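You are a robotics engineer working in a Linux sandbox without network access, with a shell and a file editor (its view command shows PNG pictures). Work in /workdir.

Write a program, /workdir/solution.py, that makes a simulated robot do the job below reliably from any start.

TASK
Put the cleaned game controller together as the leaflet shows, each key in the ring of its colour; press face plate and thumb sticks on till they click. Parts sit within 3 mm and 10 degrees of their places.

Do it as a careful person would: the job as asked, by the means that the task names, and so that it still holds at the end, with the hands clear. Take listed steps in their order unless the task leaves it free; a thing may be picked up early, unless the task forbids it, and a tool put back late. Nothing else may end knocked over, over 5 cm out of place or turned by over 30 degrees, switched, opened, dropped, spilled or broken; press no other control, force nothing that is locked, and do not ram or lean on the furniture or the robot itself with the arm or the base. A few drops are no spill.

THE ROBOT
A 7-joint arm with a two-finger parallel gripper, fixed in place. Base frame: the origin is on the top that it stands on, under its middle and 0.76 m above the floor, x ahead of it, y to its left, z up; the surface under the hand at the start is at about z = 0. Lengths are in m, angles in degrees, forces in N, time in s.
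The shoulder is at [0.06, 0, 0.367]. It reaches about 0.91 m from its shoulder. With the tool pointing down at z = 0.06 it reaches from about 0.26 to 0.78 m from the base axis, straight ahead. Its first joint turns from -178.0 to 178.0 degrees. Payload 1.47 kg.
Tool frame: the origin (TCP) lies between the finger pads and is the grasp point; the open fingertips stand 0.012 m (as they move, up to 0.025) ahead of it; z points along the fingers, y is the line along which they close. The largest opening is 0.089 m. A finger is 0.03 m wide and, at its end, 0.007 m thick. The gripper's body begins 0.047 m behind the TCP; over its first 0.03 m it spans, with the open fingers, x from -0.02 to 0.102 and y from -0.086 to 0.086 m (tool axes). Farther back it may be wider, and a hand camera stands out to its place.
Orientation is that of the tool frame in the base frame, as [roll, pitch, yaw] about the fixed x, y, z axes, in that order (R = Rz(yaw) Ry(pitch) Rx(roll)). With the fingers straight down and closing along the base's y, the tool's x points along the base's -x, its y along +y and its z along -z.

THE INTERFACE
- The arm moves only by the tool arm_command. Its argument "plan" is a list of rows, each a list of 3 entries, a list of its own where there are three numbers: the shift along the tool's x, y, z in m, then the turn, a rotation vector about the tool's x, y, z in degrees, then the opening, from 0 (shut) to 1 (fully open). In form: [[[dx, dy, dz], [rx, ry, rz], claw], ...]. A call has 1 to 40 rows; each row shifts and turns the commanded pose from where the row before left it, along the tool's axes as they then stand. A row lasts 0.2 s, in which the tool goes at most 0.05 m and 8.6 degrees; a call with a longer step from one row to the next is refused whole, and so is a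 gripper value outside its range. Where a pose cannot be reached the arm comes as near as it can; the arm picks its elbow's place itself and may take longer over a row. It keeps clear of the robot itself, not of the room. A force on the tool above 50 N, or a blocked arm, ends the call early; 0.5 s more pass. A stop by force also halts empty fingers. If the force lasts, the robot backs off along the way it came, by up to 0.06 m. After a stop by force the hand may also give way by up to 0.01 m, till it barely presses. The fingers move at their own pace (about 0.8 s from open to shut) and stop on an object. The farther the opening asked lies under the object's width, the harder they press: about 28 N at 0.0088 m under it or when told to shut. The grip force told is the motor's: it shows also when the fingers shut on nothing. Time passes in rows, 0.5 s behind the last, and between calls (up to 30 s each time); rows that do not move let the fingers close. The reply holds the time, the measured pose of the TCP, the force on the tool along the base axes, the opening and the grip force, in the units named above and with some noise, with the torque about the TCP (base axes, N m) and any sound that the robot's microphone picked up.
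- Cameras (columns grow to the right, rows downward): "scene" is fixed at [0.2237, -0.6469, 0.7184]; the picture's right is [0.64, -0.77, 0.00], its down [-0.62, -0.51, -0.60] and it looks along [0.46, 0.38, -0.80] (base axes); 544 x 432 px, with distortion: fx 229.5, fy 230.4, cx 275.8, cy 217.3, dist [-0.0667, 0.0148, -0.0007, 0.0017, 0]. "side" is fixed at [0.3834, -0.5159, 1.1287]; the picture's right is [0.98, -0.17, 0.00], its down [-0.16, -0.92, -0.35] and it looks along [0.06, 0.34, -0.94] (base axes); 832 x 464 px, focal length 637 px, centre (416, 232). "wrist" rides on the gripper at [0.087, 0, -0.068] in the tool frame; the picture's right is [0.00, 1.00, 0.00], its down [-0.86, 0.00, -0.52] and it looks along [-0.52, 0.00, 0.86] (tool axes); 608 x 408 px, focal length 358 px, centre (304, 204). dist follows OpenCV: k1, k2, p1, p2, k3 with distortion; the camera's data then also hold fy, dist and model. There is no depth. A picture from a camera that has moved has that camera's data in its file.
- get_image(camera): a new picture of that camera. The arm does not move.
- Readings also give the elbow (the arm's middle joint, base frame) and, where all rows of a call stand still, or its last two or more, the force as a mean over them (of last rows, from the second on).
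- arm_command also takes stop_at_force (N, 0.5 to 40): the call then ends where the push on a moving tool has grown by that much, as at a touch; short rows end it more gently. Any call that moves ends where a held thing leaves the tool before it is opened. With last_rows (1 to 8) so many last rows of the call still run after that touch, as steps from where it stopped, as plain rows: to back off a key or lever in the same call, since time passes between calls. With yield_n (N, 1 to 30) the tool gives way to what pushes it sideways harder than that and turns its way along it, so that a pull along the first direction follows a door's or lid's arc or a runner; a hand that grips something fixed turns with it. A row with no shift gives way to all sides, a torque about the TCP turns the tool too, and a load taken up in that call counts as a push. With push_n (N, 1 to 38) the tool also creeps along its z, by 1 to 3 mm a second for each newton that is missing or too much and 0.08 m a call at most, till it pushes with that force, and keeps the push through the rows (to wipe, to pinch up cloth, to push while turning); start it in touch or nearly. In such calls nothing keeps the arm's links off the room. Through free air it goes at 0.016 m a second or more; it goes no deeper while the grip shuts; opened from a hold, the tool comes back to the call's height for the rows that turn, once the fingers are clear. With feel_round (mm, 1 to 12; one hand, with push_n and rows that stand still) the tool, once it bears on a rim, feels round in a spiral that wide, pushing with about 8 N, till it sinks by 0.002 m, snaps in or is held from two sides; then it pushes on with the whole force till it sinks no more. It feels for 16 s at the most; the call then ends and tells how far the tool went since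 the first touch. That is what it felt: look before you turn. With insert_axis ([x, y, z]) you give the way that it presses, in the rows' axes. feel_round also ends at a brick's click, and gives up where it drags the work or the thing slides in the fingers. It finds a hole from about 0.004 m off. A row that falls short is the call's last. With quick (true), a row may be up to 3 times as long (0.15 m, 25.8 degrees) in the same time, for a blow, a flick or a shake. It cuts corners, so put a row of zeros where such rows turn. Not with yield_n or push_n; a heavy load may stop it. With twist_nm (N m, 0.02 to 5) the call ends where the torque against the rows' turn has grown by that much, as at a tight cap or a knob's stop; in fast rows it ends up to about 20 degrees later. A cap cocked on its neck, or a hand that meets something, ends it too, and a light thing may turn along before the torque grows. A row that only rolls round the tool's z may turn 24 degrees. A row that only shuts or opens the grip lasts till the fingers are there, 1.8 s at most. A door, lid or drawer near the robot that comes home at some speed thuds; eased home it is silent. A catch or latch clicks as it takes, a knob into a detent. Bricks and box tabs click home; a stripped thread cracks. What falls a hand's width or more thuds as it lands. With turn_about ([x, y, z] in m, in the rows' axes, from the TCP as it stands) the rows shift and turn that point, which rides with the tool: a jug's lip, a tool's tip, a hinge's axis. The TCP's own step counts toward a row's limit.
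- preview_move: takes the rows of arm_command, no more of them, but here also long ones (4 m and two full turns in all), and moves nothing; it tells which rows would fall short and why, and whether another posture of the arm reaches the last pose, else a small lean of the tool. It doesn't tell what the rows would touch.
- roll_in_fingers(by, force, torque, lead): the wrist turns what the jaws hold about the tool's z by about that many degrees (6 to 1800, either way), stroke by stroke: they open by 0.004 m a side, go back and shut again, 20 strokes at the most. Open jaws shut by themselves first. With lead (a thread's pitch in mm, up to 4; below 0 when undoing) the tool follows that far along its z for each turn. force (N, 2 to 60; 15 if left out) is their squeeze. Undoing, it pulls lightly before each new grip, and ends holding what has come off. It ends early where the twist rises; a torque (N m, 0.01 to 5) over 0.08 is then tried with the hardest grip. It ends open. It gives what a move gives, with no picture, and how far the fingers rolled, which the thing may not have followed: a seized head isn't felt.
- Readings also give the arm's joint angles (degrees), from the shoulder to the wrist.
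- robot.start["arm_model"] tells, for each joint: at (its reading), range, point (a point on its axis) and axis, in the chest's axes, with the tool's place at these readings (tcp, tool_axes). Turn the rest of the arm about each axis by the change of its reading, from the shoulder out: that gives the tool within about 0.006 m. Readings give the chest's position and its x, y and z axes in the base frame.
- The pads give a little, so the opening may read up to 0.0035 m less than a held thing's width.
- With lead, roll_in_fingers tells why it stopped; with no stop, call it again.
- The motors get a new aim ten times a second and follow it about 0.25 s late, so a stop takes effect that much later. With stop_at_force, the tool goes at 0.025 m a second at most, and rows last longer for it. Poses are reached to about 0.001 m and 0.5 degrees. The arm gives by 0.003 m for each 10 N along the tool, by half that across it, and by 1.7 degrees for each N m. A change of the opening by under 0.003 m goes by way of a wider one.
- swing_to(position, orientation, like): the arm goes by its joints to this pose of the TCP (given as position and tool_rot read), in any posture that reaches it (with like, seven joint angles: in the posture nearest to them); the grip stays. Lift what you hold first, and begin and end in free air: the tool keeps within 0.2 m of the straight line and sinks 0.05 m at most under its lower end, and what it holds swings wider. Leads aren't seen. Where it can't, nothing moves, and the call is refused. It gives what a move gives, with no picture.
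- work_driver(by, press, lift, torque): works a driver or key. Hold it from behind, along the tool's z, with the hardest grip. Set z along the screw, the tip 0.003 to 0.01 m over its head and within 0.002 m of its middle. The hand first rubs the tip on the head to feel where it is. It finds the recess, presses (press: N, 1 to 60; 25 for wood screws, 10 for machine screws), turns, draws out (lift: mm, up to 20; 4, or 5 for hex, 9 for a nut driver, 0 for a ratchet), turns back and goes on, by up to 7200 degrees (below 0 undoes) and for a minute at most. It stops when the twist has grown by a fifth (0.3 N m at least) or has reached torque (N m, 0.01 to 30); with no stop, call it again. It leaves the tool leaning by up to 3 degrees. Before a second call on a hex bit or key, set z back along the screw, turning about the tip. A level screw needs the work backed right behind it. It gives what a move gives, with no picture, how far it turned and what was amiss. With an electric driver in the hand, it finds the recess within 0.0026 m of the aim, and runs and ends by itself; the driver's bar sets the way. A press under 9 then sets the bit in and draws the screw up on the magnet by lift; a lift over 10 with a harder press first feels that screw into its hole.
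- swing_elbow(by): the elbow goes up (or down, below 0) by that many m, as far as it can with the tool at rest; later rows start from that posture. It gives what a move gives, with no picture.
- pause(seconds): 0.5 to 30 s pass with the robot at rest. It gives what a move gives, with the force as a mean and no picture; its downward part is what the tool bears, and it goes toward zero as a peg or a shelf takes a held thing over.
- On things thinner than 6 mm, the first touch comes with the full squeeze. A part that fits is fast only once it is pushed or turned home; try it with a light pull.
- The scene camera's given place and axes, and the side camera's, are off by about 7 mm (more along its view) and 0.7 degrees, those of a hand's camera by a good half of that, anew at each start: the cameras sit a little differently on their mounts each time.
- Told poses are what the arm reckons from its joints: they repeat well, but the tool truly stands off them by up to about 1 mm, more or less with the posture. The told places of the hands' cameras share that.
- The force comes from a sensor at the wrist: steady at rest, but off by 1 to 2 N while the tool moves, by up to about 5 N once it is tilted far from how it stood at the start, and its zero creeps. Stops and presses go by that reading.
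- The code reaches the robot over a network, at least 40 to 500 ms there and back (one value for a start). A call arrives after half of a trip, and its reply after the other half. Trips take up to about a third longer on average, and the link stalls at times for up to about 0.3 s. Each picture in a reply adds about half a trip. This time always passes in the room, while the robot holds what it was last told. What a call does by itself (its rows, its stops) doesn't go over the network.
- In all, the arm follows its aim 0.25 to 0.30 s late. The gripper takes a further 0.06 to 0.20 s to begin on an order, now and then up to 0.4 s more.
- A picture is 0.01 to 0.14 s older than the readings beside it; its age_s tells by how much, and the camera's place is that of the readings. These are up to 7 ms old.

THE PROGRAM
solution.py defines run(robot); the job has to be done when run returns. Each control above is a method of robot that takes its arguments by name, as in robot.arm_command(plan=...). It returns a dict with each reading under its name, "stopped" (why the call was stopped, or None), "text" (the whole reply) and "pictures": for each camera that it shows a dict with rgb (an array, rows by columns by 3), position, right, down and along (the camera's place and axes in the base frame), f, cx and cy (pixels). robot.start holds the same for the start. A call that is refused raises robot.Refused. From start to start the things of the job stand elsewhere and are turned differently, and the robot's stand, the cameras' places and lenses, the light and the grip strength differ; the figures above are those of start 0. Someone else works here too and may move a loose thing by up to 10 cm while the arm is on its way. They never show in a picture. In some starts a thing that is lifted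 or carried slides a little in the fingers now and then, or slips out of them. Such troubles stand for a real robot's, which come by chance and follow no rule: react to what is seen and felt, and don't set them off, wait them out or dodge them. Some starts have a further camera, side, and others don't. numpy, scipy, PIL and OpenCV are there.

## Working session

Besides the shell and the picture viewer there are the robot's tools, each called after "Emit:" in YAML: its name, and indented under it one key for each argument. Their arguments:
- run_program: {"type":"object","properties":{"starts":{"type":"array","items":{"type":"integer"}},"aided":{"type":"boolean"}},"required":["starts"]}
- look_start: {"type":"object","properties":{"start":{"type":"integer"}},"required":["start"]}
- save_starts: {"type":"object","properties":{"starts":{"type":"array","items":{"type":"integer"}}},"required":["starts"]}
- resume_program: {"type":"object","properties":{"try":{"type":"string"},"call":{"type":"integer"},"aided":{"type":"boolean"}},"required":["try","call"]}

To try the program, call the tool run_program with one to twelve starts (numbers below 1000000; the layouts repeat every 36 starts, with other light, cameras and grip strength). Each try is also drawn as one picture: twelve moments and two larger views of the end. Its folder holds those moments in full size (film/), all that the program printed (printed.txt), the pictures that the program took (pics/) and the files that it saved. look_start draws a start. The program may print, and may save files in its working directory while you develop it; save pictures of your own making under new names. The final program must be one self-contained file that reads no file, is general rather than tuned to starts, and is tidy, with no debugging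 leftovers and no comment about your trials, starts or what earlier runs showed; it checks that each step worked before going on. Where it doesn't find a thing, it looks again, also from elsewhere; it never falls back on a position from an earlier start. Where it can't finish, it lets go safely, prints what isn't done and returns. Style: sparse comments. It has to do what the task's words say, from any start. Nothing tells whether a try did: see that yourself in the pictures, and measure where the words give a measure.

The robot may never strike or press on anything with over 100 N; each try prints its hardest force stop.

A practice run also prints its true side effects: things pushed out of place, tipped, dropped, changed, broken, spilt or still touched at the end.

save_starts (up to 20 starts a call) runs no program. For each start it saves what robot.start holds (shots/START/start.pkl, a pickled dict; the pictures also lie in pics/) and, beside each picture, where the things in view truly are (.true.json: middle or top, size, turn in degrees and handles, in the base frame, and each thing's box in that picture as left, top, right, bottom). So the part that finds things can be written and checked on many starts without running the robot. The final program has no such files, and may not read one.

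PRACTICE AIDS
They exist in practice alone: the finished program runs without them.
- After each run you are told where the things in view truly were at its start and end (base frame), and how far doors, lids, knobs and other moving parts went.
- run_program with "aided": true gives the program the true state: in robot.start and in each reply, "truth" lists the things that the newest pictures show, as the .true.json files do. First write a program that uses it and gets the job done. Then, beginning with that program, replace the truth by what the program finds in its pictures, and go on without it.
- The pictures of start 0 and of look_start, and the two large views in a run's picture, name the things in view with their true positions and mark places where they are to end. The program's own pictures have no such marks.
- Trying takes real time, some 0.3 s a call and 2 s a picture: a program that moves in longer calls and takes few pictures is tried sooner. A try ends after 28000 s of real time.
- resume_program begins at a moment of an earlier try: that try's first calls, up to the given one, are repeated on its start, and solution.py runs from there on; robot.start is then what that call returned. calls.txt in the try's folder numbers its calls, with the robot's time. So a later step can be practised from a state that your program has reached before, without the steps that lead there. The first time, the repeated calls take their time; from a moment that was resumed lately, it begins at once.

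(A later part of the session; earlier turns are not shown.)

```bash
cd /workdir && cat src/a_core.py src/e_holds.py
```

```text
"""Assembles the game controller: battery, motors, cross key, push keys, face plate, thumb sticks.

Lengths are in mm and angles in degrees; poses are 4x4 matrices.
"""
import collections
import contextlib
import functools
import itertools

import cv2
import numpy as np
from scipy.ndimage import gaussian_filter1d
from scipy.optimize import least_squares
from scipy.sparse.csgraph import dijkstra
from scipy.spatial import cKDTree
from scipy.spatial.transform import Rotation


class Trouble(Exception):
    """A step did not work and may be tried again."""


class NoWay(Trouble):
    """The hand cannot get to a pose."""


class GivenUp(Exception):
    """A step has failed too often."""


# ---------------------------------------------------------------- geometry

UP = np.array([0.0, 0.0, 1.0])


def pose(shift=(0, 0, 0), turn=(0, 0, 0)):
    T = np.eye(4)
    T[:3, :3] = Rotation.from_rotvec(np.asarray(turn, float), degrees=True).as_matrix()
    T[:3, 3] = shift
    return T


def inv(T):
    out = np.eye(4)
    out[:3, :3] = T[:3, :3].T
    out[:3, 3] = -T[:3, :3].T @ T[:3, 3]
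    return out


def apply(T, points):
    return np.asarray(points, float) @ T[:3, :3].T + T[:3, 3]


def turn_of(T):
    return Rotation.from_matrix(T[:3, :3]).as_rotvec(degrees=True)


def nudged(T, shift=(0, 0, 0), turn=(0, 0, 0)):
    """T turned about its own origin and shifted, both along the base axes."""
    out = pose(T[:3, 3] + shift, turn)
    out[:3, :3] = out[:3, :3] @ T[:3, :3]
    return out


def offset(A, B):
    """The shift and turn that nudge A onto B."""
    return np.r_[B[:3, 3] - A[:3, 3], turn_of(B @ inv(A))]


def norm(v):
    return np.linalg.norm(v, axis=-1)


def unit(v):
    return v / np.maximum(norm(v), 1e-9)[..., None]


def bearing(v):
    return np.degrees(np.arctan2(v[1], v[0]))


def toward(angle):
    return np.array([np.cos(np.radians(angle)), np.sin(np.radians(angle)), 0.0])


def wrap(angle, period=360):
    return (angle + period / 2) % period - period / 2


def lean_of(T):
    return np.degrees(np.arccos(np.clip(T[2, 2], -1, 1)))


def circle(radius, centre=(0, 0), n=24):
    a = np.arange(n) * 2 * np.pi / n
    return radius * np.c_[np.cos(a), np.sin(a)] + centre


def rectangle(a, b, centre=(0, 0)):
    return np.array([(a, -b), (a, b), (-a, b), (-a, -b)], float) + centre


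def plus(a, b, centre=(0, 0)):
    arm = np.array([(a, -b), (a, b), (b, b)], float)
    quarter = np.array([[0, 1], [-1, 0]])
    return np.vstack([arm @ np.linalg.matrix_power(quarter, k) for k in range(4)]) + centre


def level(outline, z):
    return np.c_[outline, np.full(len(outline), float(z))]


def prism(outline, z0, z1):
    return np.vstack([level(outline, z0), level(outline, z1)])


def corners(boxes):
    """The corners of a box, or of several, each given by its limits along x, y and z."""
    return np.asarray(boxes, float)[..., list(itertools.product((0, 1), (2, 3), (4, 5)))].reshape(-1, 3)


def along(loop, spacing, seen=None):
    """Points spread evenly along a closed polyline, or along its image `seen`, and its direction at each."""
    seen = loop if seen is None else seen
    side, lengths = np.roll(loop, -1, 0) - loop, norm(np.roll(seen, -1, 0) - seen)
    ends = np.cumsum(lengths)
    n = max(4, int(round(ends[-1] / spacing)))
    s = (np.arange(n) + 0.5) * ends[-1] / n
    k = np.searchsorted(ends, s)
    return loop[k] + side[k] * (1 - (ends[k] - s) / lengths[k])[:, None], unit(side[k])


def skin(outline, z0, z1, spacing):
    """Points over the sides and the top of an upright prism."""
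    rim, contour = np.vstack([outline, along(outline, spacing)[0]]), np.float32(outline)
    grid = itertools.product(*(np.arange(a, b, spacing) for a, b in zip(outline.min(0), outline.max(0))))
    top = np.array([p for p in grid if cv2.pointPolygonTest(contour, p, False) > 0]).reshape(-1, 2)
    return np.vstack([level(top, z1)] + [level(rim, z) for z in np.linspace(z0, z1, int((z1 - z0) / spacing) + 2)])


# ---------------------------------------------------------------- the arm

SHOULDER = np.array([60.0, 0.0, 367.0])
FULL_OPEN = 88.8
CAMERA_MOUNT = pose((87, 0, -68)) @ pose(turn=(0, 0, 90)) @ pose(turn=(-31.1, 0, 0))
OVERHEAD = 31.1  # the tool's tilt at which its camera looks straight down
LINK_RADIUS = 50.0
LEVERS = np.array([8, 8, 7, 7, 4, 4, 2.0])  # about how far the hand goes for a degree of each joint


def tool_pose(position, heading, tilt=0.0):
    """Fingers down, camera facing `heading`; a positive tilt leans the hand that way too."""
    return pose(position, (0, 0, heading)) @ pose(turn=(0, 180 + tilt, 0))


def heading_of(T):
    return bearing(T[:3, 1]) - 90


def azimuth(T):
    return bearing(T[:3, 3] - SHOULDER)


def line(A, B, step=35.0):
    d = offset(A, B)
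    n = int(max(norm(d[:3]) / step, norm(d[3:]) / 7.5)) + 1
    return [nudged(A, d[:3] * k / n, d[3:] * k / n) for k in range(1, n + 1)]


def tip_reach(opening):
    """How far the fingertips stand ahead of the TCP."""
    return np.interp(opening, [0, 15, 27, 40, 53, 62, 71, 80, 88.8],
                     [24.8, 25.3, 25.1, 24.1, 22.3, 20.6, 18.5, 15.7, 12.2])


def finger_boxes(opening):
    w, tip = opening / 2, tip_reach(opening)
    right = [(-15.3, 15.3, w, w + 7, tip - 50, tip), (-8.5, 8.5, w, w + 14.5, tip - 50, tip - 8.5),
             (-14, 14, w, w + 24, tip - 66, tip - 46)]
    return right + [(a, b, -d, -c, e, f) for a, b, c, d, e, f in right]


def hand_boxes(opening):
    links = 62 + 0.28 * opening
    return np.array(finger_boxes(opening) + [
        (-14, 14, -links, links, -100, -42), (-24, 24, -52, 52, -85, -47), (-38, 38, -55, 55, -150, -85),
        (-60, -30, -24, 24, -128, -83), (30, 90, -8, 8, -130, -85), (73, 113, -16, 16, -102, -58),
        (-46, 46, -62, 62, -180, -150), (-48, 48, -48, 48, -295, -180)])


class Chain:
    """The arm's kinematics; each method takes or gives one posture a row."""

    def __init__(self, start):
        model, chest = start["arm_model"], np.array(start["chest position"]) * 1000
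        self.at, self.limits = np.array(model["at"]), np.array(model["range"])
        self.points, self.axes = np.array(model["point"]) * 1000 + chest, unit(np.array(model["axis"]))
        self.tool = pose(np.array(model["tcp"]) * 1000 + chest)
        self.tool[:3, :3] = Rotation.from_matrix(np.array(model["tool_axes"]).T).as_matrix()

    def place(self, joints):
        """The tool's poses, and a point on each joint's axis with its direction."""
        n = len(joints)
        turns = (self.axes * (joints - self.at)[..., None]).reshape(-1, 3)
        turns = Rotation.from_rotvec(turns, degrees=True).as_matrix().reshape(n, 7, 3, 3)
        T, points, axes = np.tile(np.eye(4), (n, 1, 1)), np.empty((n, 7, 3)), np.empty((n, 7, 3))
        for k, (point, axis) in enumerate(zip(self.points, self.axes)):
            points[:, k], axes[:, k] = T[:, :3, :3] @ point + T[:, :3, 3], T[:, :3, :3] @ axis
            T[:, :3, :3] = T[:, :3, :3] @ turns[:, k]
            T[:, :3, 3] = points[:, k] - T[:, :3, :3] @ point
        return T @ self.tool, points, axes

    def links(self, joints):
        """Centres of balls that cover the elbow, the forearm and the wrist."""
        _, points, axes = self.place(joints)
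        elbow, wrist, hinge, forearm = points[:, 3], points[:, 5], axes[:, 3], axes[:, 4]
        return np.stack([elbow + 30 * hinge, elbow - 25 * hinge, elbow - 80 * hinge, wrist - 250 * forearm - 60 * hinge,
                         wrist - 280 * forearm, wrist - 220 * forearm, wrist - 120 * forearm, wrist + 20 * axes[:, 5],
                         wrist - 45 * axes[:, 5], points[:, 6] - 105 * axes[:, 6]], 1)

    def postures(self, goal):
        """Postures that put the tool at the goal, for a range of settings of the last joint."""
        twist = np.r_[-24:25:4, 30:131:10, -130:-29:10]
        out = bearing(apply(goal, (0, 0, -247)) - SHOULDER)
        joints = np.array([out, 25, 0, 140, 0, 25, 180 + out - heading_of(goal)]) \
            + np.outer(twist, (-0.5, 0, 0.4, 0, -0.7, 0, 1))
        for _ in range(16):
            T, points, axes = self.place(joints)
            turn = Rotation.from_matrix(goal[:3, :3] @ T[:, :3, :3].transpose(0, 2, 1)).as_rotvec(degrees=True)
            error = np.c_[goal[:3, 3] - T[:, :3, 3], 4 * turn]
            J = np.dstack([np.radians(np.cross(axes, T[:, None, :3, 3] - points)), 4 * axes])[:, :6]
            step = np.linalg.solve(J @ J.transpose(0, 2, 1) + 0.002 * np.eye(6), J @ error[..., None])[..., 0]
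            joints[:, :6] += step / np.maximum(1, np.abs(step).max(1, keepdims=True) / 25)
        joints = wrap(joints[norm(error) < 0.2])
        flipped = np.abs(joints[:, 2]) > 90
        joints[flipped] = wrap(joints[flipped] * (1, -1, 1, 1, 1, 1, 1) + (180, 0, 180, 0, 0, 0, 0))
        inside = (joints > self.limits[:, 0] + 5) & (joints < self.limits[:, 1] - 5)
        folded = (np.abs(joints[:, 2]) > 55) & (joints[:, 3] > 160)
        return joints[inside.all(1) & ~folded & (joints[:, 3] > 45) & (joints[:, 5] < 115)]


class Arm:
    def __init__(self, robot):
        self.robot, self.chain, self.clicks = robot, Chain(robot.start), 0
        self.read(robot.start)
        self.asked = self.opening

    def read(self, reply):
        self.reply = reply
        self.tool = pose(np.array(reply["position"]) * 1000)
        self.tool[:3, :3] = Rotation.from_euler("xyz", reply["tool_rot"], degrees=True).as_matrix()
        self.opening = reply["width"] * 1000
        self.joints = np.array(reply["joint angles"])
        self.clicks += any(sound in str(reply.get("heard")) for sound in ("snap", "click"))
        return reply

    def swing(self, joints):
        """Goes by the joints, in legs short enough to stay on the straight way between the postures."""
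        way = np.linspace(self.joints, joints, int(np.abs(joints - self.joints)[:6].max() / 45) + 2)
        for first, last in zip(way, way[1:]):
            self.leg(first, last)

    def leg(self, first, last):
        T = self.chain.place(last[None])[0][0]
        angles = Rotation.from_matrix(T[:3, :3]).as_euler("xyz", degrees=True)
        try:
            self.read(self.robot.swing_to(position=(T[:3, 3] / 1000).tolist(), orientation=angles.tolist(),
                                          like=last.tolist()))
        except self.robot.Refused:
            if np.abs(last - first).max() < 15:
                raise
            note("halved", first, last)
            self.leg(first, (first + last) / 2)
            self.leg((first + last) / 2, last)
        if self.reply["stopped"]:
            raise Trouble(self.reply["stopped"])

    def rows(self, poses):
        claw = float(np.clip(self.asked / FULL_OPEN, 0, 1))
        steps = [inv(A) @ B for A, B in zip([self.tool] + poses, poses)]
        return [[(S[:3, 3] / 1000).tolist(), turn_of(S).tolist(), claw] for S in steps]

    def follow(self, poses, **guards):
        """Moves through the poses; tells whether a guard ended the move at a touch."""
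        rows = self.rows(poses)
        for k in range(0, len(rows), 40):
            reply = self.read(self.robot.arm_command(plan=rows[k:k + 40], **guards))
            stopped = reply["stopped"]
            if stopped and guards and "as was asked" in stopped:
                return True
            if stopped:
                raise Trouble(stopped)
            if "out of reach" in reply["text"] and norm(offset(self.tool, poses[:k + 40][-1])[:3]) > 4:
                raise Trouble("a pose is out of reach")
        return False

    def push(self, force, poses):
        """Moves through the poses while it pushes down with the force."""
        down = (-self.tool[2, :3]).tolist()
        stopped = self.read(self.robot.arm_command(plan=self.rows(poses), push_n=force, insert_axis=down))["stopped"]
        if stopped and "left the tool" in stopped:
            raise Trouble(stopped)

    def straight(self, goal, step=35.0, **guards):
        return self.follow(line(self.tool, goal, step), **guards)

    def grip(self, opening):
        self.asked = opening
        self.follow([self.tool] * 3)


# ---------------------------------------------------------------- choosing a hold

WIDE_GAP, NARROW_GAP = 10.0, 5.0  # how much wider than the part the fingers open
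STRAIGHT_HOLDS = (0, 8, -8, 16, -16), (0, 2, -2, 6, -6, 10.5, -10.5)  # pitches, and places across the pads
ANY_HOLDS = range(-180, 180, 5), tuple(np.arange(-15, 16, 1.5))

# `tool` is the tool's pose in the part's frame and `span` tells how much of the part the pads cover;
# `source` and `goal` are the part's poses at both ends of the carry, turned to suit the hold.
Plan = collections.namedtuple("Plan", "tool width span source goal cost")


@functools.cache
class Holds:
    """The holds that share a grip and a pitch, and differ by shifts of the tool."""

    def __init__(self, kind, grip, pitch, asides):
        patch, across, high, self.width = kind.grips[grip]
        turn = tool_pose((0, 0, 0), 0, pitch)
        self.tool = patch @ turn @ pose(-tip_reach(self.width) * UP)
        aside, deep = np.array(list(itertools.product(asides, range(-8, 13)))).T[..., None]
        x, z = np.meshgrid(np.linspace(-across, across, 9), np.linspace(-high, high, 33))
        x, _, z = apply(inv(turn), np.c_[x.ravel(), np.zeros(x.size), z.ravel()]).T
        covered = (np.abs(x + aside) < 13.8) & (z < deep - 1.7) & (z > deep - 24)
        spans = sum(share * (np.where(covered, v, -99).max(1) - np.where(covered, v, 99).min(1))
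                    for v, share in ((x, 0.25), (z, 1)))
        body = apply(inv(patch @ turn), kind.solid)
        x, _, z = body[np.abs(body[:, 1]) > self.width / 2 + 1.5].T
        usable = (spans > 1.5) & ~((np.abs(x + aside) < 17) & (z < deep + 1.5)).any(1)
        self.shifts, self.spans = np.c_[-aside, 0 * aside, deep][usable], spans[usable]
        self.doubts = 60 / self.spans + 0.15 * np.abs(aside[usable, 0]) + 0.05 * abs(pitch)


def workable(tool):
    """Whether the hand can work at this tilt and roll."""
    tilt = np.degrees(np.arctan2(tool[..., 2, 0], -tool[..., 2, 2]))
    return (tilt > -37) & (tilt < 67) & (np.abs(tool[..., 2, 1]) < 0.38)


def stances(point, tilts):
    """Poses, each with a cost, that put the shut fingertips at a point: upright, or tilted and with their lower edge."""
    ways = [(0, 0), (0, 8), (0, -8)] + [(tilt, -13 * np.sign(tilt)) for tilt in tilts]
    return [(abs(tilt) + 0.2 * abs(aside), tool_pose(point, heading, tilt) @ pose((aside, 0, -tip_reach(0))))
            for heading in range(0, 360, 15) for tilt, aside in ways]


class Carry:
    """The ways to take up a part from its pose and bring it to a goal."""

    def __init__(self, arm, kind, start, holds, room):
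        self.arm, self.kind, self.starts, self.room = arm, kind, start @ kind.likes, room
        families = (Holds(kind, grip, pitch, holds[1]) for grip in range(len(kind.grips)) for pitch in holds[0])
        self.families = [f for f in families if len(f.spans) and workable(self.starts @ f.tool).any()]
        self.pickups, self.strains = functools.cache(self.pickups), {}

    def costs(self, holds, T, room, gap, open_to):
        """What it costs to work with each of the holds at the part's pose T, of those that are still open to choice."""
        tool, costs = T @ holds.tool, np.full(len(open_to), np.inf)

        def clearances(rise, gap, which):
            boxes = np.vstack([hand_boxes(holds.width + gap), finger_boxes(holds.width)])
            return room.clearances(nudged(tool, rise * UP), boxes, holds.shifts[which])

        costs[open_to] = 80 * (-clearances(-1, NARROW_GAP, open_to)).clip(0)
        for failed in room.shunned:
            if norm(offset(failed, tool)[3:]) < 25:
                costs[norm(apply(tool, holds.shifts) - failed[:3, 3]) < 5] = np.inf
        free = costs < 105
        if free.any():
            place = tuple(np.round(np.r_[tool[:3, 3] / 40, tool[:3, 1:3].ravel() * 8]))
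            if place not in self.strains:
                self.strains[place] = postures_for(self.arm, tool, room)[1]
            costs[free] += (1.5 * (4 - clearances(4, gap, free)).clip(0) ** 2 + 12 * abs(tool[2, 1])
                            + max(self.strains[place] / 3, self.strains[place] - 15))
        return np.where(free, costs, np.inf)

    def pickups(self, holds):
        """For each of the holds, the least cost of taking the part, and the turn of the part that gives it."""
        starts = self.starts[workable(self.starts @ holds.tool)]
        costs = np.array([self.costs(holds, T, self.room, WIDE_GAP, holds.spans > 0) for T in starts])
        return costs.min(0) + holds.doubts, starts[costs.argmin(0)]

    def to(self, goals, room):
        """The best plan that ends at one of the goals, each a pose and its cost, or None."""
        ends = np.array([T @ self.kind.likes for T, _ in goals]).reshape(-1, 4, 4)
        extras = np.repeat([cost for _, cost in goals], len(self.kind.likes))
        least, plan = 1000.0, None
        for holds in sorted(self.families, key=lambda holds: holds.doubts.min()):
            suited = workable(ends @ holds.tool)
            for goal, extra in sorted(zip(ends[suited], extras[suited]), key=lambda end: end[1]):
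                if holds.doubts.min() + extra > least - 1:
                    break
                costs, sources = self.pickups(holds)
                open_to = costs + extra < least - 1
                if not open_to.any():
                    break
                costs = costs + extra + self.costs(holds, goal, room, NARROW_GAP, open_to)
                k = costs.argmin()
                tool = holds.tool @ pose(holds.shifts[k])
                if costs[k] < least and all(len(postures_for(self.arm, T @ tool, room)[0]) for T in (sources[k], goal)):
                    least = costs[k]
                    plan = Plan(tool, holds.width, holds.spans[k], sources[k], goal, least)
        return plan
```

```bash
cd /workdir && sed -n 1,345p src/f_job.py
```

```text
# ---------------------------------------------------------------- the job

SURVEY = [(190, 40), (240, -170), (20, -170), (-140, 10)]
WIDER_SURVEY = [(140, 0), (340, -150), (120, -240), (-90, -130), (-230, 40), (-80, 120), (120, 200), (420, -230)]
PLATE_STAGES = [(-182, 0), (60, -170), (200, -170), (180, 7)]
PLATE_SURVEY = [(-70, -110), (-60, 0), (-170, -100), (-290, 0), (-220, 90), (-80, 110), (80, 110),
                (110, -90), (320, -130), (130, -270)]
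STAGES = [(0, -68), (130, 0), (170, 0), (0, 85), (80, -160), (180, -160),
          *((x, -94) for x in (-90, -30, 30, 80, 140, 200))]  # at the mat's edge a finger can dip below the part
AIMS = [(0, 0), (0, 0), (1.3, 0), (-1.3, 0), (0, 1.2), (0, -1.2)]
SLIDES = sorted(itertools.product((0, -1.5, 1.5), repeat=3), key=norm)


class Seat:
    """A part's place in the shell, with the heights of its foot where it enters, is let go and is home."""

    def __init__(self, kind, spot, entry, release, home, hidden_to):
        self.kind, self.spot, self.entry, self.release, self.home = kind, spot, entry, release, home
        self.clicks, self.slope = kind in (PLATE, STICK), kind.slope
        self.sunk = hidden_to - home - kind.half

    def at(self, foot):
        return pose((*self.spot, foot + self.kind.half))

    def edges(self, T, picture):
        """The part's edges that stand clear of the seat."""
        points, normals = self.kind.edges(T, picture)
        showing = apply(inv(T), points)[:, 2] > self.sunk + 2
        return points[showing], normals[showing]

    def has_caught(self, part, shell):
        error = min((offset(shell @ self.at(self.home) @ like, part.pose) for like in self.kind.likes), key=norm)
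        entered = self.home + error[2] < self.entry - 2
        return part.kind is self.kind and entered and norm(error[:2]) < 2.5 and norm(error[3:]) < 12

    def is_filled(self, shell, picture, white):
        home = shell @ self.at(self.home)
        seen = fit(self, home, [picture], (1, 1, 0.1, 0.1, 0.1, 2), (3, 2, 1.5, 1.5))[0]
        error = offset(home, seen)
        showing = picture.mask([apply(seen, np.maximum(p, (-np.inf, -np.inf, self.sunk))) for p in self.kind.pieces])
        off_colour = self.kind.off_colour(tint_of(np.median(picture.rgb[showing], 0), white)) if showing.any() else 1
        note("sits", self.kind.name, error[[0, 1, 5]], support(self, seen, [picture]), off_colour)
        in_place = norm(error[:3]) < 1.7 and abs(error[5]) < 7
        return in_place and support(self, seen, [picture]) > 0.36 and off_colour < 0.25


def seats_for(ring_tints):
    """The seats in the leaflet's order, each key in the ring of its colour."""
    keys = min(itertools.permutations(KEYS), key=lambda keys: sum(map(Kind.off_colour, keys, ring_tints)))
    return [Seat(BATTERY, BAY, BOARD, 8.0, 4.2, BOARD), *(Seat(MOTOR, well, BOARD, 12.0, 4.3, BOARD) for well in WELLS),
            Seat(CROSS_KEY, CROSS, 17.6, BOARD, BOARD, 17.6),
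            *(Seat(key, ring, 17.7, BOARD, BOARD, 17.7) for key, ring in zip(keys, RINGS)),
            Seat(PLATE, (0, 0), 32.5, RIM, RIM, RIM),
            *(Seat(STICK, post, 31.0, 17.4, 17.4, RIM + PLATE_THICK) for post in POSTS)]


class Load:
    """The part in the fingers, with its pose in the tool's frame and where it was taken."""

    def __init__(self, kind, width, held, source):
        self.kind, self.width, self.held, self.source = kind, width, held, source

    def boxes(self):
        points = apply(self.held, self.kind.solid)
        slices = np.round(points[:, 0] / 12)
        return [np.c_[p.min(0), p.max(0)].ravel() for p in (points[slices == k] for k in np.unique(slices))]


class Job:
    def __init__(self, robot):
        self.robot, self.arm = robot, Arm(robot)
        self.mount = CAMERA_MOUNT
        self.bench = self.shell = self.white = self.overview = self.load = self.lost = None
        self.seats, self.filled, self.done, self.loose, self.failed_grasps = [], [], [], [], []
        self.clicks_before = self.searches = 0

    # ------------------------------------------------------------ getting about

    def seated(self):
        return [Part(seat.kind, self.shell @ seat.at(seat.home), 1.0) for seat in self.filled]

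    def closed(self):
        return any(seat.kind is PLATE for seat in self.filled)

    def safe_height(self):
        """The height that clears any loose part, and the posts or the sticks on them."""
        return 57.0 if self.closed() else 39.0

    def room(self, without=None, floor=0.0):
        things = [(apply(self.shell, SHELL_SOLID), 0.3)]
        things += [(apply(p.pose, p.kind.solid), 0.7) for p in self.seated()]
        things += [(apply(p.pose, p.kind.solid), 1.5) for p in self.loose if p is not without]
        return Room(self.bench, things, floor, self.failed_grasps)

    def load_boxes(self):
        return self.load.boxes() if self.load else []

    def above(self, tool, margin=None):
        """The tool raised till the hand and its load are at the height for travel, where the load has room to sag."""
        margin = margin or 10 + (0.13 * self.load.kind.radius if self.load else 0)
        boxes = np.vstack([hand_boxes(self.arm.opening), *self.load_boxes()])
        return nudged(tool, max(0, self.safe_height() + margin - apply(tool, corners(boxes))[:, 2].min()) * UP)

    def rise(self, margin=None):
        tool, high = self.arm.tool, self.above(self.arm.tool, margin)
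        if high[2, 3] > tool[2, 3] + 1.5:
            low = nudged(tool, min(14, high[2, 3] - tool[2, 3]) * UP)
            self.arm.follow(line(tool, low, 4) + line(low, high, 12))

    def sidestep(self, high):
        """The shift that takes a raised pose out from under whatever overhangs it."""
        room, boxes = self.room(floor=self.safe_height()), self.load_boxes()

        def gap(shift):
            return min(7, room.clearance(nudged(high, shift), self.arm.opening, boxes))

        shifts = [way * toward(angle) for way in (0, 15, 30, 45, 60) for angle in range(0, 360, 45)]
        return max(shifts, key=gap) if gap(0) < 2 else shifts[0]

    def lift(self):
        """Raises the hand for travel, by way of a step aside if need be."""
        step = self.sidestep(self.above(self.arm.tool))
        if step.any():
            note("sidestep", step @ self.bench[:3, :3])
            self.rise(margin=4)
            self.arm.straight(nudged(self.arm.tool, step), 5, stop_at_force=4)
        self.rise()

    def hover(self, tool):
        high = self.above(tool)
        self.travel(nudged(high, self.sidestep(high)))

    def travel(self, goal):
        self.lift()
        room = self.room(floor=self.safe_height())
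        for posture, wide in itertools.product(postures_for(self.arm, goal, room)[0][:12:4], (False, True)):
            path = route(self.arm, posture, room, self.load_boxes(), wide)
            try:
                for joints in path or ():
                    self.arm.swing(joints)
            except self.robot.Refused as refusal:
                note("refused", self.arm.joints, joints, wide, refusal)
                continue
            if path:
                return
            note("no route", self.arm.joints, posture, wide)
        raise NoWay("no clear way for the hand")

    def easiest(self, options, room):
        """Of the (cost, pose) options, cheapest first, the pose that is best once the posture counts too."""
        least, best = np.inf, None
        for cost, T in options:
            if cost >= least:
                break
            postures, strain = postures_for(self.arm, T, room)
            for joints in postures[:1]:
                cost += 3 * max(0, strain - 10) + 0.05 * abs(joints[6] - self.arm.joints[6])
                least, best = (cost, T) if cost < least else (least, best)
        if best is None:
            raise NoWay("no free pose for the hand")
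        return best

    # ------------------------------------------------------------ looking

    def picture(self):
        data = self.robot.get_image(camera="wrist")["pictures"]["wrist"]
        return Picture(data, self.arm.tool, self.arm.opening, self.mount)

    def look(self, target, distance, heading=None, tilt=OVERHEAD, unlike=()):
        """Takes a picture of the target from the free pose nearest to the wished one, and unlike other pictures."""
        room = self.room(floor=self.safe_height())
        wish = heading_of(self.arm.tool) if heading is None else heading
        options = []
        for turn, lean in itertools.product(range(-180, 180, 20), (0, 15, 30, 45, -15)):
            tool = tool_pose((0, 0, 0), wish + turn, max(tilt - lean, -25))
            camera = tool @ self.mount
            for extra, aside in itertools.product((0, 40, 90), (0, 0.3, -0.3)):
                eye = target - camera[:3, :3] @ (aside, 0, 1) * (distance + extra)
                alike = max([0] + [0.4 - norm(unit(eye - target) - unit(p.eye - target)) for p in unlike])
                cost = abs(turn) * (0.2 if heading is None else 2) + 2 * abs(lean) + extra + 300 * abs(aside)
                options.append((cost + 2000 * alike, tool, eye))

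        def free_options():
            for cost, tool, eye in sorted(options, key=lambda option: option[0]):
                T = nudged(tool, eye - apply(tool, self.mount[:3, 3]))
                if (room.large.query(np.linspace(eye, target, 12)[:-2])[0].min() > 14
                        and min(room.clearance(T, FULL_OPEN), room.clearance(T, 15) + 5) > 10):
                    yield cost, T

        self.travel(self.easiest(free_options(), room))
        if self.arm.asked < FULL_OPEN:
            self.arm.grip(FULL_OPEN)
        return self.picture()

    def find_bench(self):
        pictures = list(self.robot.start["pictures"].values())
        for last_joint in (None, 0, 120, -120):
            if last_joint is not None:
                self.arm.swing(np.r_[self.arm.joints[:6], last_joint])
                pictures += self.robot.get_image(camera="wrist")["pictures"].values()
            mat, match = find_mat(pictures)
            if match > 0.2:
                self.bench = self.shell = mat @ pose((0, -6, 0))
                return
        raise Trouble("the mat is not in sight")

    def find_shell(self):
        for spot in ((0, 0), (60, -60), (-80, -20), (150, 0)):
            picture = self.look(apply(self.bench, (*spot, 0)), 280, tilt=20)
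            shell, share = best_fit(SHELL, shell_guesses(picture), [picture], (9, 9, 6, 0.5, 0.5, 4))
            if share > 0.5:
                self.shell = pose(shell[:3, 3] * (1, 1, 0) + MAT_TOP * UP, (0, 0, bearing(shell[:3, 0])))
                return
        raise Trouble("the shell is not in sight")

    def calibrate(self):
        """Finds how the camera sits on the hand, and the rings' colours, from views of the shell all round."""
        turns = [(70, 230, OVERHEAD), (80, 160, 0), (150, 160, 0), (220, 160, 0), (290, 160, 0), (290, 190, 25)]
        views, colours = [], []
        loops = [(RIM_POINTS + INNER_RIM) / 2] + [circle(6.7, ring) for ring in RINGS]
        for turn, distance, tilt in turns if self.arm.joints[6] > 0 else turns[::-1]:
            picture = self.look(apply(self.shell, RIM * UP), distance, azimuth(self.shell) + turn, tilt)
            seen, share = best_fit(SHELL, shell_guesses(picture), [picture], (20, 20, 20, 5, 5, 5),
                                   (8, 6, 4, 3, 2, 1.5, 1.5))
            if share > 0.6:
                views.append((picture.tool, inv(seen) @ picture.camera))
                colours.append([picture.colours(apply(seen, level(loop, RIM))) for loop in loops])
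        if len(views) < 4:
            raise Trouble("the shell is not seen well enough to calibrate the camera")

        def unpack(x):
            return CAMERA_MOUNT @ pose(x[:3], x[3:6]), nudged(self.shell, x[6:9], (0, 0, x[9]))

        def misfit(x):
            mount, shell = unpack(x)
            errors = [offset(tool @ mount, shell @ camera) / np.repeat([0.3, 0.1], 3) for tool, camera in views]
            return np.concatenate(errors + [x[:3] / 5, x[3:6], [x[8] / 0.7]])

        self.mount, self.shell = unpack(least_squares(misfit, np.zeros(10), loss="soft_l1").x)
        self.white, *rings = (np.median(np.vstack(samples), 0) for samples in zip(*colours))
        self.bench, self.seats = self.shell, seats_for(tint_of(np.array(rings), self.white))
        note("rings", [s.kind.off_colour(t) * 100 for s, t in zip(self.seats[4:], tint_of(np.array(rings), self.white))])

    def follow_shell(self, picture):
        """Notes how the shell has slid in its jig; once the plate is on, that is what shows."""
        closed = self.closed()
        face, lift = (PLATE, pose((RIM + PLATE.half) * UP)) if closed else (SHELL, np.eye(4))
        hide = [q for p in self.seated() if p.kind is STICK or not closed for q in p.pieces]
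        if self.load:
            hide += [apply(picture.tool @ self.load.held, p) for p in self.load.kind.pieces]
        level_shell = nudged(self.shell, (self.bench[2, 3] - self.shell[2, 3]) * UP)
        starts = [level_shell @ lift @ pose((x, y, 0), (0, 0, turn)) for x, y, turn in SLIDES]
        T, share = best_fit(face, starts, [picture], (2, 2, 0.4, 0.001, 0.001, 2), (4, 3, 2, 1.5, 1.5), hide)
        note("shell", offset(self.bench, T @ inv(lift))[[0, 1, 2, 5]], share)
        if share > 0.6:
            self.shell = T @ inv(lift)
        return share > 0.3

    def scan(self, point, distance, tilt=OVERHEAD):
        """Takes a picture in a search; each failed search shifts and turns the view."""
        if not self.searches:
            return self.look(point, distance, tilt=tilt)
        heading = azimuth(self.bench) + 180 + 100 * self.searches
        return self.look(point + 35 * toward(137 * self.searches), distance, heading, tilt)

    def find_plate(self):
        last_seen = [p.centre for p in self.loose if p.kind is PLATE]
        self.loose = [p for p in self.loose if p.kind is not PLATE]
        for point in last_seen + [apply(self.bench, (*spot, 0)) for spot in PLATE_STAGES + PLATE_SURVEY]:
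            with contextlib.suppress(NoWay):
                plate = plate_in(self.scan(point, 240, 25), self.bench, self.white)
                if plate:
                    self.loose.append(plate)
                    self.searches = 0
                    return plate
        self.searches += 1
        raise Trouble("the face plate is not in sight")

    def covers(self):
        plates = [p for p in self.loose if p.kind is PLATE]
        return [*(apply(self.bench, q) for q in (*FURNISHINGS, *JIG, SCALE)), *ROBOT_BASE,
                apply(self.shell, prism(OUTLINE, 0, RIM)), *(q for p in self.seated() + plates for q in p.pieces)]

    def survey(self, spot):
        """Notes the parts round a spot."""
        picture = self.scan(apply(self.bench, (*spot, 0)), 300)
        for part in recognise([picture], self.bench, self.white, self.covers()):
            twins = [p for p in self.loose if norm(p.centre - part.centre) < 12 and p.kind is not PLATE]
            if all(not p.sure and p.share < part.share for p in twins):
                self.loose = [p for p in self.loose if p not in twins] + [part]

    def inspect(self, point):
        """Looks closely from two sides, notes what lies round the point and gives the parts that are sure."""
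        pictures = [self.look(point, 150, tilt=25)]
        pictures.append(self.look(point, 140, tilt=-5, unlike=pictures))
        known = [p for p in self.loose if p.sure and p.kind is not PLATE and norm((p.centre - point)[:2]) < 45]
        found = recognise(pictures, self.bench, self.white, self.covers(), lambda p: norm((p - point)[:2]) < 65, known)
        found = [Part(p.kind, p.kind.righted(likelier_way_round(p, known, self.bench), pictures), p.share,
                      sure=p.share > (0.29 if self.searches else 0.36)) for p in found]
        self.loose = [p for p in self.loose if p.kind is PLATE or norm((p.centre - point)[:2]) > 45
                      and all(norm(p.centre - q.centre) > 12 for q in found)] + found
        return [p for p in found if p.sure]

    def locate(self, kind):
        if kind is PLATE:
            return self.find_plate()
        here = apply(inv(self.bench), self.arm.tool[:3, 3])[:2]
        for spot in [None, tuple(here)] + sorted(SURVEY, key=lambda spot: norm(spot - here)) + WIDER_SURVEY:
            if spot:
                with contextlib.suppress(NoWay):
                    self.survey(spot)
            for lead in sorted((p for p in self.loose if p.kind is kind), key=lambda p: -p.share):
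                with contextlib.suppress(NoWay):
                    found = [p for p in self.inspect(lead.centre) if p.kind is kind]
                    if found:
                        self.searches = 0
                        return min(found, key=lambda p: norm(p.centre - lead.centre))
        self.searches += 1
        self.lost = kind
        raise Trouble(f"no {kind.name} is in sight")

    def look_over_shell(self):
        return self.look(apply(self.shell, RIM * UP), 240)

    def find_fallen(self, kind):
        """Looks for a lost part on the shell, where that differs from how it last looked."""
        self.arm.grip(FULL_OPEN)
        self.travel(self.overview.tool)
        picture, z = self.picture(), MAT_TOP + RIM + PLATE_THICK * self.closed()
        if kind is PLATE:
            return plate_in(picture, self.bench, self.white)
        differs = difference(picture, self.overview, z)
        differs *= picture.mask([apply(self.shell, prism(rectangle(100, 65), 0, 30))])
        for point in changes(picture, differs, z)[:3]:
            pictures = [self.scan(point, 150, 25)]
            for _ in range(2):
                pictures.append(self.look(point, 150, tilt=0, unlike=pictures))
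            part = tumbled(kind, pictures, picture.eye, point, self.white)
            note("fallen", kind.name, *([apply(inv(self.bench), part.centre), lean_of(part.pose), part.share] if part else []))
            if part and part.share > 0.3 and np.median(differs[picture.mask(part.pieces)]) > 0.13 \
                    and not sunk_in_board(part.kind, inv(self.shell) @ part.pose):
                self.follow_shell(pictures[0])
                self.searches = 0
```

```bash
cd /workdir && sed -n 345,680p src/f_job.py; cat dev/t_sweep.py
```

```text
                self.searches = 0
                return part

    def sits(self, seat):
        """Whether two of up to four views show the seat's part at home."""
        pictures, votes = [], 0
        while votes < 2 and len(pictures) - votes < 3:
            pictures.append(self.look(apply(self.shell, (*seat.spot, RIM)), 170 if seat.kind is PLATE else 150, tilt=0,
                                      unlike=pictures) if pictures else self.look_over_shell())
            self.follow_shell(pictures[-1])
            votes += seat.is_filled(self.shell, pictures[-1], self.white)
        if votes == 2:
            self.overview = pictures[0]
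        return votes == 2

    # ------------------------------------------------------------ handling

    def pick(self, part, plan):
        arm, kind, source = self.arm, part.kind, plan.source
        roomy = self.room(part).clearance(source @ plan.tool, plan.width + WIDE_GAP) > 0.5
        self.failed_grasps.append(source @ plan.tool)
        arm.grip(plan.width + (WIDE_GAP if roomy else NARROW_GAP))
        self.hover(source @ plan.tool)
        self.loose.remove(part)
        picture = self.picture()
        seen = fit(kind, source, [picture], (2, 2, 0.05, 0.05, 0.05, 3 if kind.period else 0.05))[0]
        note("hover", offset(source, seen)[[0, 1, 5]], support(kind, seen, [picture]))
        if support(kind, seen, [picture]) < 0.2 or norm(offset(source, seen)[:3]) > 3:
            raise Trouble(f"the {kind.name} is no longer where it was seen")
        self.loose.append(part)
        grasp = seen @ plan.tool
        near = nudged(grasp, 22 * UP)
        if arm.follow(line(arm.tool, near, 5) + line(near, nudged(grasp, -0.5 * UP), 2), stop_at_force=5):
            if arm.tool[2, 3] > grasp[2, 3] + np.clip(0.25 * plan.span, 1, 2.5):
                raise Trouble(f"the fingers met something beside the {kind.name}")
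        elif arm.tool[2, 3] > grasp[2, 3] + 0.6:
            arm.straight(grasp, 0.5, stop_at_force=4)
        arm.grip(max(0, plan.width - 9))
        note("gripped", arm.opening, offset(grasp, arm.tool)[:3])
        if not -3.5 < arm.opening - plan.width < 2.5:
            raise Trouble(f"the fingers missed the {kind.name}")
        held = inv(plan.tool)
        self.load = Load(kind, plan.width, nudged(held, offset(held, inv(arm.tool) @ seen)[:3] * (1, 0, 1)), seen)
        self.loose.remove(part)
        self.failed_grasps, self.lost = [], None

    def let_go(self):
        self.arm.grip(max(self.arm.opening, self.load.width if self.load else 0) + NARROW_GAP)
        self.load = None
        self.rise()

    def stages(self, kind):
        """Free places to set a part down, each with a cost, the best first."""
        taken = cKDTree(np.vstack([ROBOT_BASE[0] * (1, 1, 0)] + [apply(p.pose, p.kind.solid) for p in self.loose]))
        stages = []
        for spot in apply(self.bench, level(np.array(PLATE_STAGES if kind is PLATE else STAGES), 0)):
            stage = pose((*spot[:2], ground_at(self.bench, spot)), bearing(self.bench[:3, 0]) * UP)
            free = taken.query(apply(stage @ kind.rests[0], kind.solid))[0].min()
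            if free > 10:
                cramped = max(0, 30 - free) + 0.1 * max(0, 400 - norm(spot))
                stages.append((stage, cramped + 0.02 * norm(spot - self.shell[:3, 3])))
        return sorted(stages, key=lambda option: option[1])

    def set_down(self, goal):
        tool = goal @ inv(self.load.held)
        self.travel(self.above(tool))
        near = nudged(tool, 10 * UP)
        self.arm.follow(line(self.arm.tool, near, 4) + line(near, nudged(tool, -6 * UP), 1), stop_at_force=4)
        self.loose.append(Part(self.load.kind, goal, 1.0, True))
        self.let_go()

    def restage(self, part):
        """Stands a part up at a free place, or else lays it there so that it can be stood up later."""
        kind, room, stages = part.kind, self.room(part), self.stages(part.kind)
        carry = Carry(self.arm, kind, part.pose, ANY_HOLDS, room)
        upright = [(stage @ kind.rests[0], cost) for stage, cost in stages]
        plan = carry.to(upright, room)
        least = plan.cost if plan else np.inf
        sides = [rest for rest in kind.rests if 45 < lean_of(rest) < 135 and lean_of(part.pose) > 45]
        for tries, (turn, (stage, cost)) in enumerate(itertools.product((-90, 180, -135, -45, 135, 0, 90), stages[:3])):
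            if not sides or least < 120 + 20 * tries:
                break
            between = stage @ pose(turn=turn * UP) @ sides[0]
            onward = [goal for goal in upright if norm(offset(goal[0], between)[:3]) > 45]
            first = carry.to([(between, cost)], room)
            second = first and Carry(self.arm, kind, between, ANY_HOLDS, room).to(onward, room)
            if second and first.cost + second.cost < least:
                least, plan = first.cost + second.cost, first
        anyhow = [(stage @ pose(turn=turn * UP) @ kind.grounded(inv(self.bench) @ part.pose), cost)
                  for stage, cost in stages[:3] for turn in range(0, 360, 180 if kind is PLATE else 45)]
        if least > 200:
            plan = min(filter(None, (plan, carry.to(anyhow, room))), key=lambda plan: plan.cost, default=None)
        if plan:
            note("restage", kind.name, lean_of(part.pose), lean_of(plan.goal), inv(plan.tool)[:3, 3], plan.span,
                 apply(inv(self.bench), plan.goal[:3, 3]), plan.cost, least)
            self.pick(part, plan)
            self.set_down(plan.goal)
        self.failed_grasps = []
        return plan is not None

    def insert(self, seat, local):
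        """Lowers the load into its seat; where it lands on the edge, circles a little, then looks and aims anew."""
        arm, load = self.arm, self.load
        gripped = load.held
        inside = max(seat.entry - 3.5, seat.release + 0.5) if seat.kind is not PLATE else seat.entry - 8

        def foot():
            return apply(inv(self.shell) @ arm.tool @ load.held, -load.kind.half * UP)[2]

        self.travel(self.above(self.shell @ local @ inv(load.held)))
        for aim in AIMS:
            picture = self.picture()
            load.held, sure = load.kind.in_hand(gripped, picture)
            if not sure:
                raise Trouble(f"the {load.kind.name} has slid in the fingers")
            if not self.follow_shell(picture) and load.kind is not PLATE:
                raise Trouble("the shell is no longer in its jig")
            tool = self.shell @ local @ inv(load.held) @ pose((*aim, 0))
            arm.straight(nudged(tool, (seat.entry + 4 - seat.release) * UP), 5, stop_at_force=5)
            arm.straight(nudged(tool, -3 * UP), 1, stop_at_force=4)
            note("down", offset(tool, arm.tool)[:2] @ tool[:2, :2], foot(), inside)
            for radius in (0.7, 1.2):
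                if foot() > inside:
                    middle = nudged(tool, (arm.tool[2, 3] - tool[2, 3]) * UP)
                    arm.push(4, [nudged(middle, radius * toward(a)) for a in range(0, 361, 45)] + [middle] * 3)
                    note("circled", offset(tool, arm.tool)[:2] @ tool[:2, :2], foot())
            entered = foot() <= inside
            if entered and seat.clicks and not self.clicked():
                with contextlib.suppress(Trouble):
                    self.press_home((7, 11, 15))
                entered = foot() < seat.home + 5.5
            if entered or self.clicked():
                return
            self.rise()
        raise Trouble(f"the {load.kind.name} does not go into its place")

    def clicked(self):
        return self.arm.clicks > self.clicks_before

    def press_home(self, forces):
        """Pushes down ever harder till something clicks, and then on to the stop."""
        clicks = self.arm.clicks
        for force in forces:
            self.arm.push(force, [self.arm.tool] * 10)
            note("push", force, self.arm.tool[2, 3], self.arm.reply.get("heard"), self.arm.reply["contact_force"])
            if self.arm.clicks > clicks:
                self.arm.push(force, [self.arm.tool] * 10)
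                note("on", self.arm.tool[2, 3], self.arm.reply["contact_force"])
                break

    def bring_tips(self, poses, room, shift=(0, 0, 0)):
        """Lowers the shut fingers toward the best of the (cost, pose) options that has room to go on by the shift."""
        gaps = [min(room.clearance(T, 0), room.clearance(nudged(T, shift), 0), 3) for _, T in poses]
        options = [(cost - 20 * gap, T) for gap, (cost, T) in zip(gaps, poses) if gap > 0]
        tool = self.easiest(sorted(options, key=lambda option: option[0]), room)
        self.arm.grip(0)
        if self.arm.opening > 3:
            raise Trouble("something is between the fingers")
        near = nudged(tool, 12 * UP)
        self.hover(near)
        self.arm.follow(line(self.arm.tool, near, 4) + line(near, tool, 1.5), stop_at_force=4)

    def touch(self, top, room, shift=(0, 0, 0)):
        self.bring_tips(stances(top + 2 * UP, ()), room, shift)
        self.arm.straight(nudged(self.arm.tool, -5 * UP), 1.5, stop_at_force=4)

    def press(self, seat, forces):
        """Presses on the seat's part with shut fingers."""
        spot = (0, 25) if seat.kind is PLATE else seat.spot
        self.touch(apply(self.shell, (*spot, seat.home + 2 * seat.kind.half)), self.room())
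        self.press_home(forces)
        self.rise()

    def sweep(self, part, shift):
        """Pushes a part along with the side of the fingertips."""
        room, backs, behind = self.room(), np.outer(np.arange(6, 50, 1.5), -unit(shift)), []
        for cost, T in stances(part.centre - 2.5 * UP, (-20, 20, -30, 30)):
            free = room.clearances(T, hand_boxes(0), backs @ T[:3, :3]) > 0.3
            behind += [(cost + norm(back), nudged(T, back)) for back in backs[free][:1]]
        self.bring_tips(behind, self.room(part), shift)
        self.arm.straight(nudged(self.arm.tool, shift), 2, stop_at_force=6)

    def drag(self, part, shift):
        """Slides a part along under the fingertips."""
        body = apply(part.pose, part.kind.solid)
        self.touch(body[body[:, 2] > body[:, 2].max() - 1].mean(0), self.room(part), shift)
        self.arm.push(3, line(self.arm.tool, nudged(self.arm.tool, shift), 1.5))

    def dislodge(self, part):
        """Moves a part that no hold fits toward the freest place near it."""
        points, body = self.room(part).points.T, apply(part.pose, part.kind.solid)
        obstacles = cKDTree(points[points[:, 2] > body[:, 2].min() + 2])

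        def crowding(shift):
            gaps = [obstacles.query(body + k * shift)[0] for k in (0.25, 0.5, 0.75, 1)]
            return np.mean(1 / (gaps[-1] + 2)) + np.mean(np.array(gaps) < 1.3)

        shifts = sorted((way * toward(angle) for way in (12, 26) for angle in range(0, 360, 15)), key=crowding)
        for move, shift in itertools.product((self.sweep, self.drag), shifts[:14]):
            with contextlib.suppress(NoWay):
                move(part, shift)
                note(move.__name__, apply(inv(self.bench), part.centre), shift @ self.bench[:3, :3], crowding(shift), crowding(0 * shift))
                return self.rise()

    def recover(self):
        """Gets the hand up and empty; a load goes to a free place, or else back where it was taken."""
        load = self.load
        if not load or self.arm.opening < load.width - 4:
            self.load, self.lost = None, load.kind if load else self.lost
            return self.let_go()
        self.rise()
        room = self.room()
        for stage, _ in self.stages(load.kind):
            tools = [stage @ load.kind.rests[0] @ like @ inv(load.held) for like in load.kind.likes]
            free = [(0, T) for T in filter(workable, tools)
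                    if room.clearance(nudged(T, 2 * UP), load.width + NARROW_GAP) > 1.5]
            with contextlib.suppress(NoWay):
                return self.set_down(self.easiest(free, room) @ load.held)
        self.set_down(load.source)

    def clear_shell(self):
        """Takes a lost part off the shell, unless it has dropped into a seat of its own."""
        self.loose = [p for p in self.loose if p.kind is not self.lost or norm(p.centre - self.shell[:3, 3]) > 120]
        part = self.find_fallen(self.lost)
        if part:
            seats = [s for s in self.seats if s not in self.filled and s.has_caught(part, self.shell)]
            self.filled += seats
            self.loose += [] if seats else [part]
            if not seats and not self.restage(part):
                self.dislodge(part)
                raise Trouble(f"the fingers cannot get at the {part.kind.name} on the shell")
        self.lost = None

    def fetch(self, seat):
        """Takes up a part for the seat, after moving it or its neighbours if need be; gives its pose in the shell."""
        kind = seat.kind
        for moved in range(5):
            part = self.locate(kind)
            note("found", kind.name, apply(inv(self.bench), part.centre), lean_of(part.pose), part.share)
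            carry = Carry(self.arm, kind, part.pose, STRAIGHT_HOLDS, self.room(part))
            plan = lean_of(part.pose) < 3 and carry.to([(self.shell @ seat.at(seat.release), 0)], self.room())
            if plan and (plan.cost < 70 or moved):
                note("hold", inv(plan.tool)[:3, 3], lean_of(plan.tool) - 180, plan.width, plan.span, plan.cost)
                self.pick(part, plan)
                return inv(self.shell) @ plan.goal
            neighbours = [p for p in self.loose if p is not part and norm(p.centre - part.centre) < kind.radius + 45]
            if not self.restage(part) and not any(self.restage(p) for p in neighbours) and not plan:
                self.dislodge(part)
                break
        raise Trouble(f"the fingers cannot get at the {kind.name}")

    def fill(self, seat):
        def silent():
            return seat.clicks and seat not in self.done and not self.clicked()

        if self.lost:
            self.clear_shell()
        if seat not in self.filled:
            if seat.kind is PLATE:
                self.review(self.seats[:-3])
            local, self.clicks_before = self.fetch(seat), self.arm.clicks
            self.insert(seat, local)
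            self.filled.append(seat)
            self.let_go()
        if silent():
            self.press(seat, (15, 20, 25))
        if not self.sits(seat):
            self.press(seat, (18 if seat.clicks else 8,))
            if not self.sits(seat):
                self.filled.remove(seat)
                self.lost = seat.kind
                self.done = [other for other in self.done if other is not seat]
                raise Trouble(f"the {seat.kind.name} is not in its place")
        if silent():
            print(f"The {seat.kind.name} looks home, but no click was heard.")
        self.done.append(seat)

    def review(self, seats):
        """Looks over the seats again and sees to any that is in doubt."""
        picture = self.look(apply(self.shell, RIM * UP), 210, tilt=10)
        self.follow_shell(picture)
        for seat in [seat for seat in seats if not seat.is_filled(self.shell, picture, self.white)]:
            self.persist(self.fill, seat)

    def persist(self, step, *details):
        """Does a step, and again after any trouble."""
        for attempt in range(8):
            try:
                if attempt:
                    self.recover()
                return step(*details)
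            except (Trouble, self.robot.Refused) as trouble:
                note("TROUBLE", trouble)
                reason = trouble
        raise GivenUp(reason)

    def prepare(self):
        self.find_bench()
        self.find_shell()
        self.calibrate()
        self.overview = self.look_over_shell()
        self.find_plate()
        for spot in SURVEY[::-1]:
            self.survey(spot)

    def assemble(self):
        self.persist(self.prepare)
        for seat in self.seats:
            self.persist(self.fill, seat)
        self.persist(self.review, self.seats[-3:])
        self.persist(self.look, apply(self.bench, (110, 0, 0)), 320)

    def give_up(self, reason):
        with contextlib.suppress(Trouble, self.robot.Refused):
            self.recover()
        with contextlib.suppress(Trouble, self.robot.Refused):
            self.let_go()
        missing = [seat.kind.name for seat in self.seats if seat not in self.done]
        print(f"Stopped: {reason}. Not in place: {', '.join(missing) or 'nothing' if self.seats else 'all parts'}.")


def run(robot):
    job = Job(robot)
    try:
        job.assemble()
    except GivenUp as reason:
        job.give_up(reason)
from lg import *
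M=pickle.load(open('matposes.pkl','rb')); lib.note=lambda *a: print(*a)
j=Job(R(1)); j.bench=j.shell=M[1]@pose((0,-6,0)); j.seats=lib.SEATS; kind=KEYS[1]
j.arm.grip=lambda o:setattr(j.arm,'opening',o) or setattr(j.arm,'asked',o)
j.hover=lambda T:print('  hover',np.round((inv(j.bench)@T)[:3],2).tolist(),j.sidestep(j.above(T))@j.bench[:3,:3]); j.arm.follow=lambda *a,**k:None; j.arm.push=lambda *a:None; j.rise=lambda:None
for x,y,yaw,z in [(264,75,90,0),(266,112,90,0),(266,112,0,0),(277,124,0,-6),(230,126,0,-6),(270,90,45,0),(277,60,90,-6),(60,-12,20,12)]:
    t=time.time(); print('--',x,y,yaw); j.loose=[Part(kind,j.bench@pose((x,y,z),(0,0,yaw))@kind.rests[1],1)]; j.dislodge(j.loose[0]); print(round(time.time()-t,1))
```

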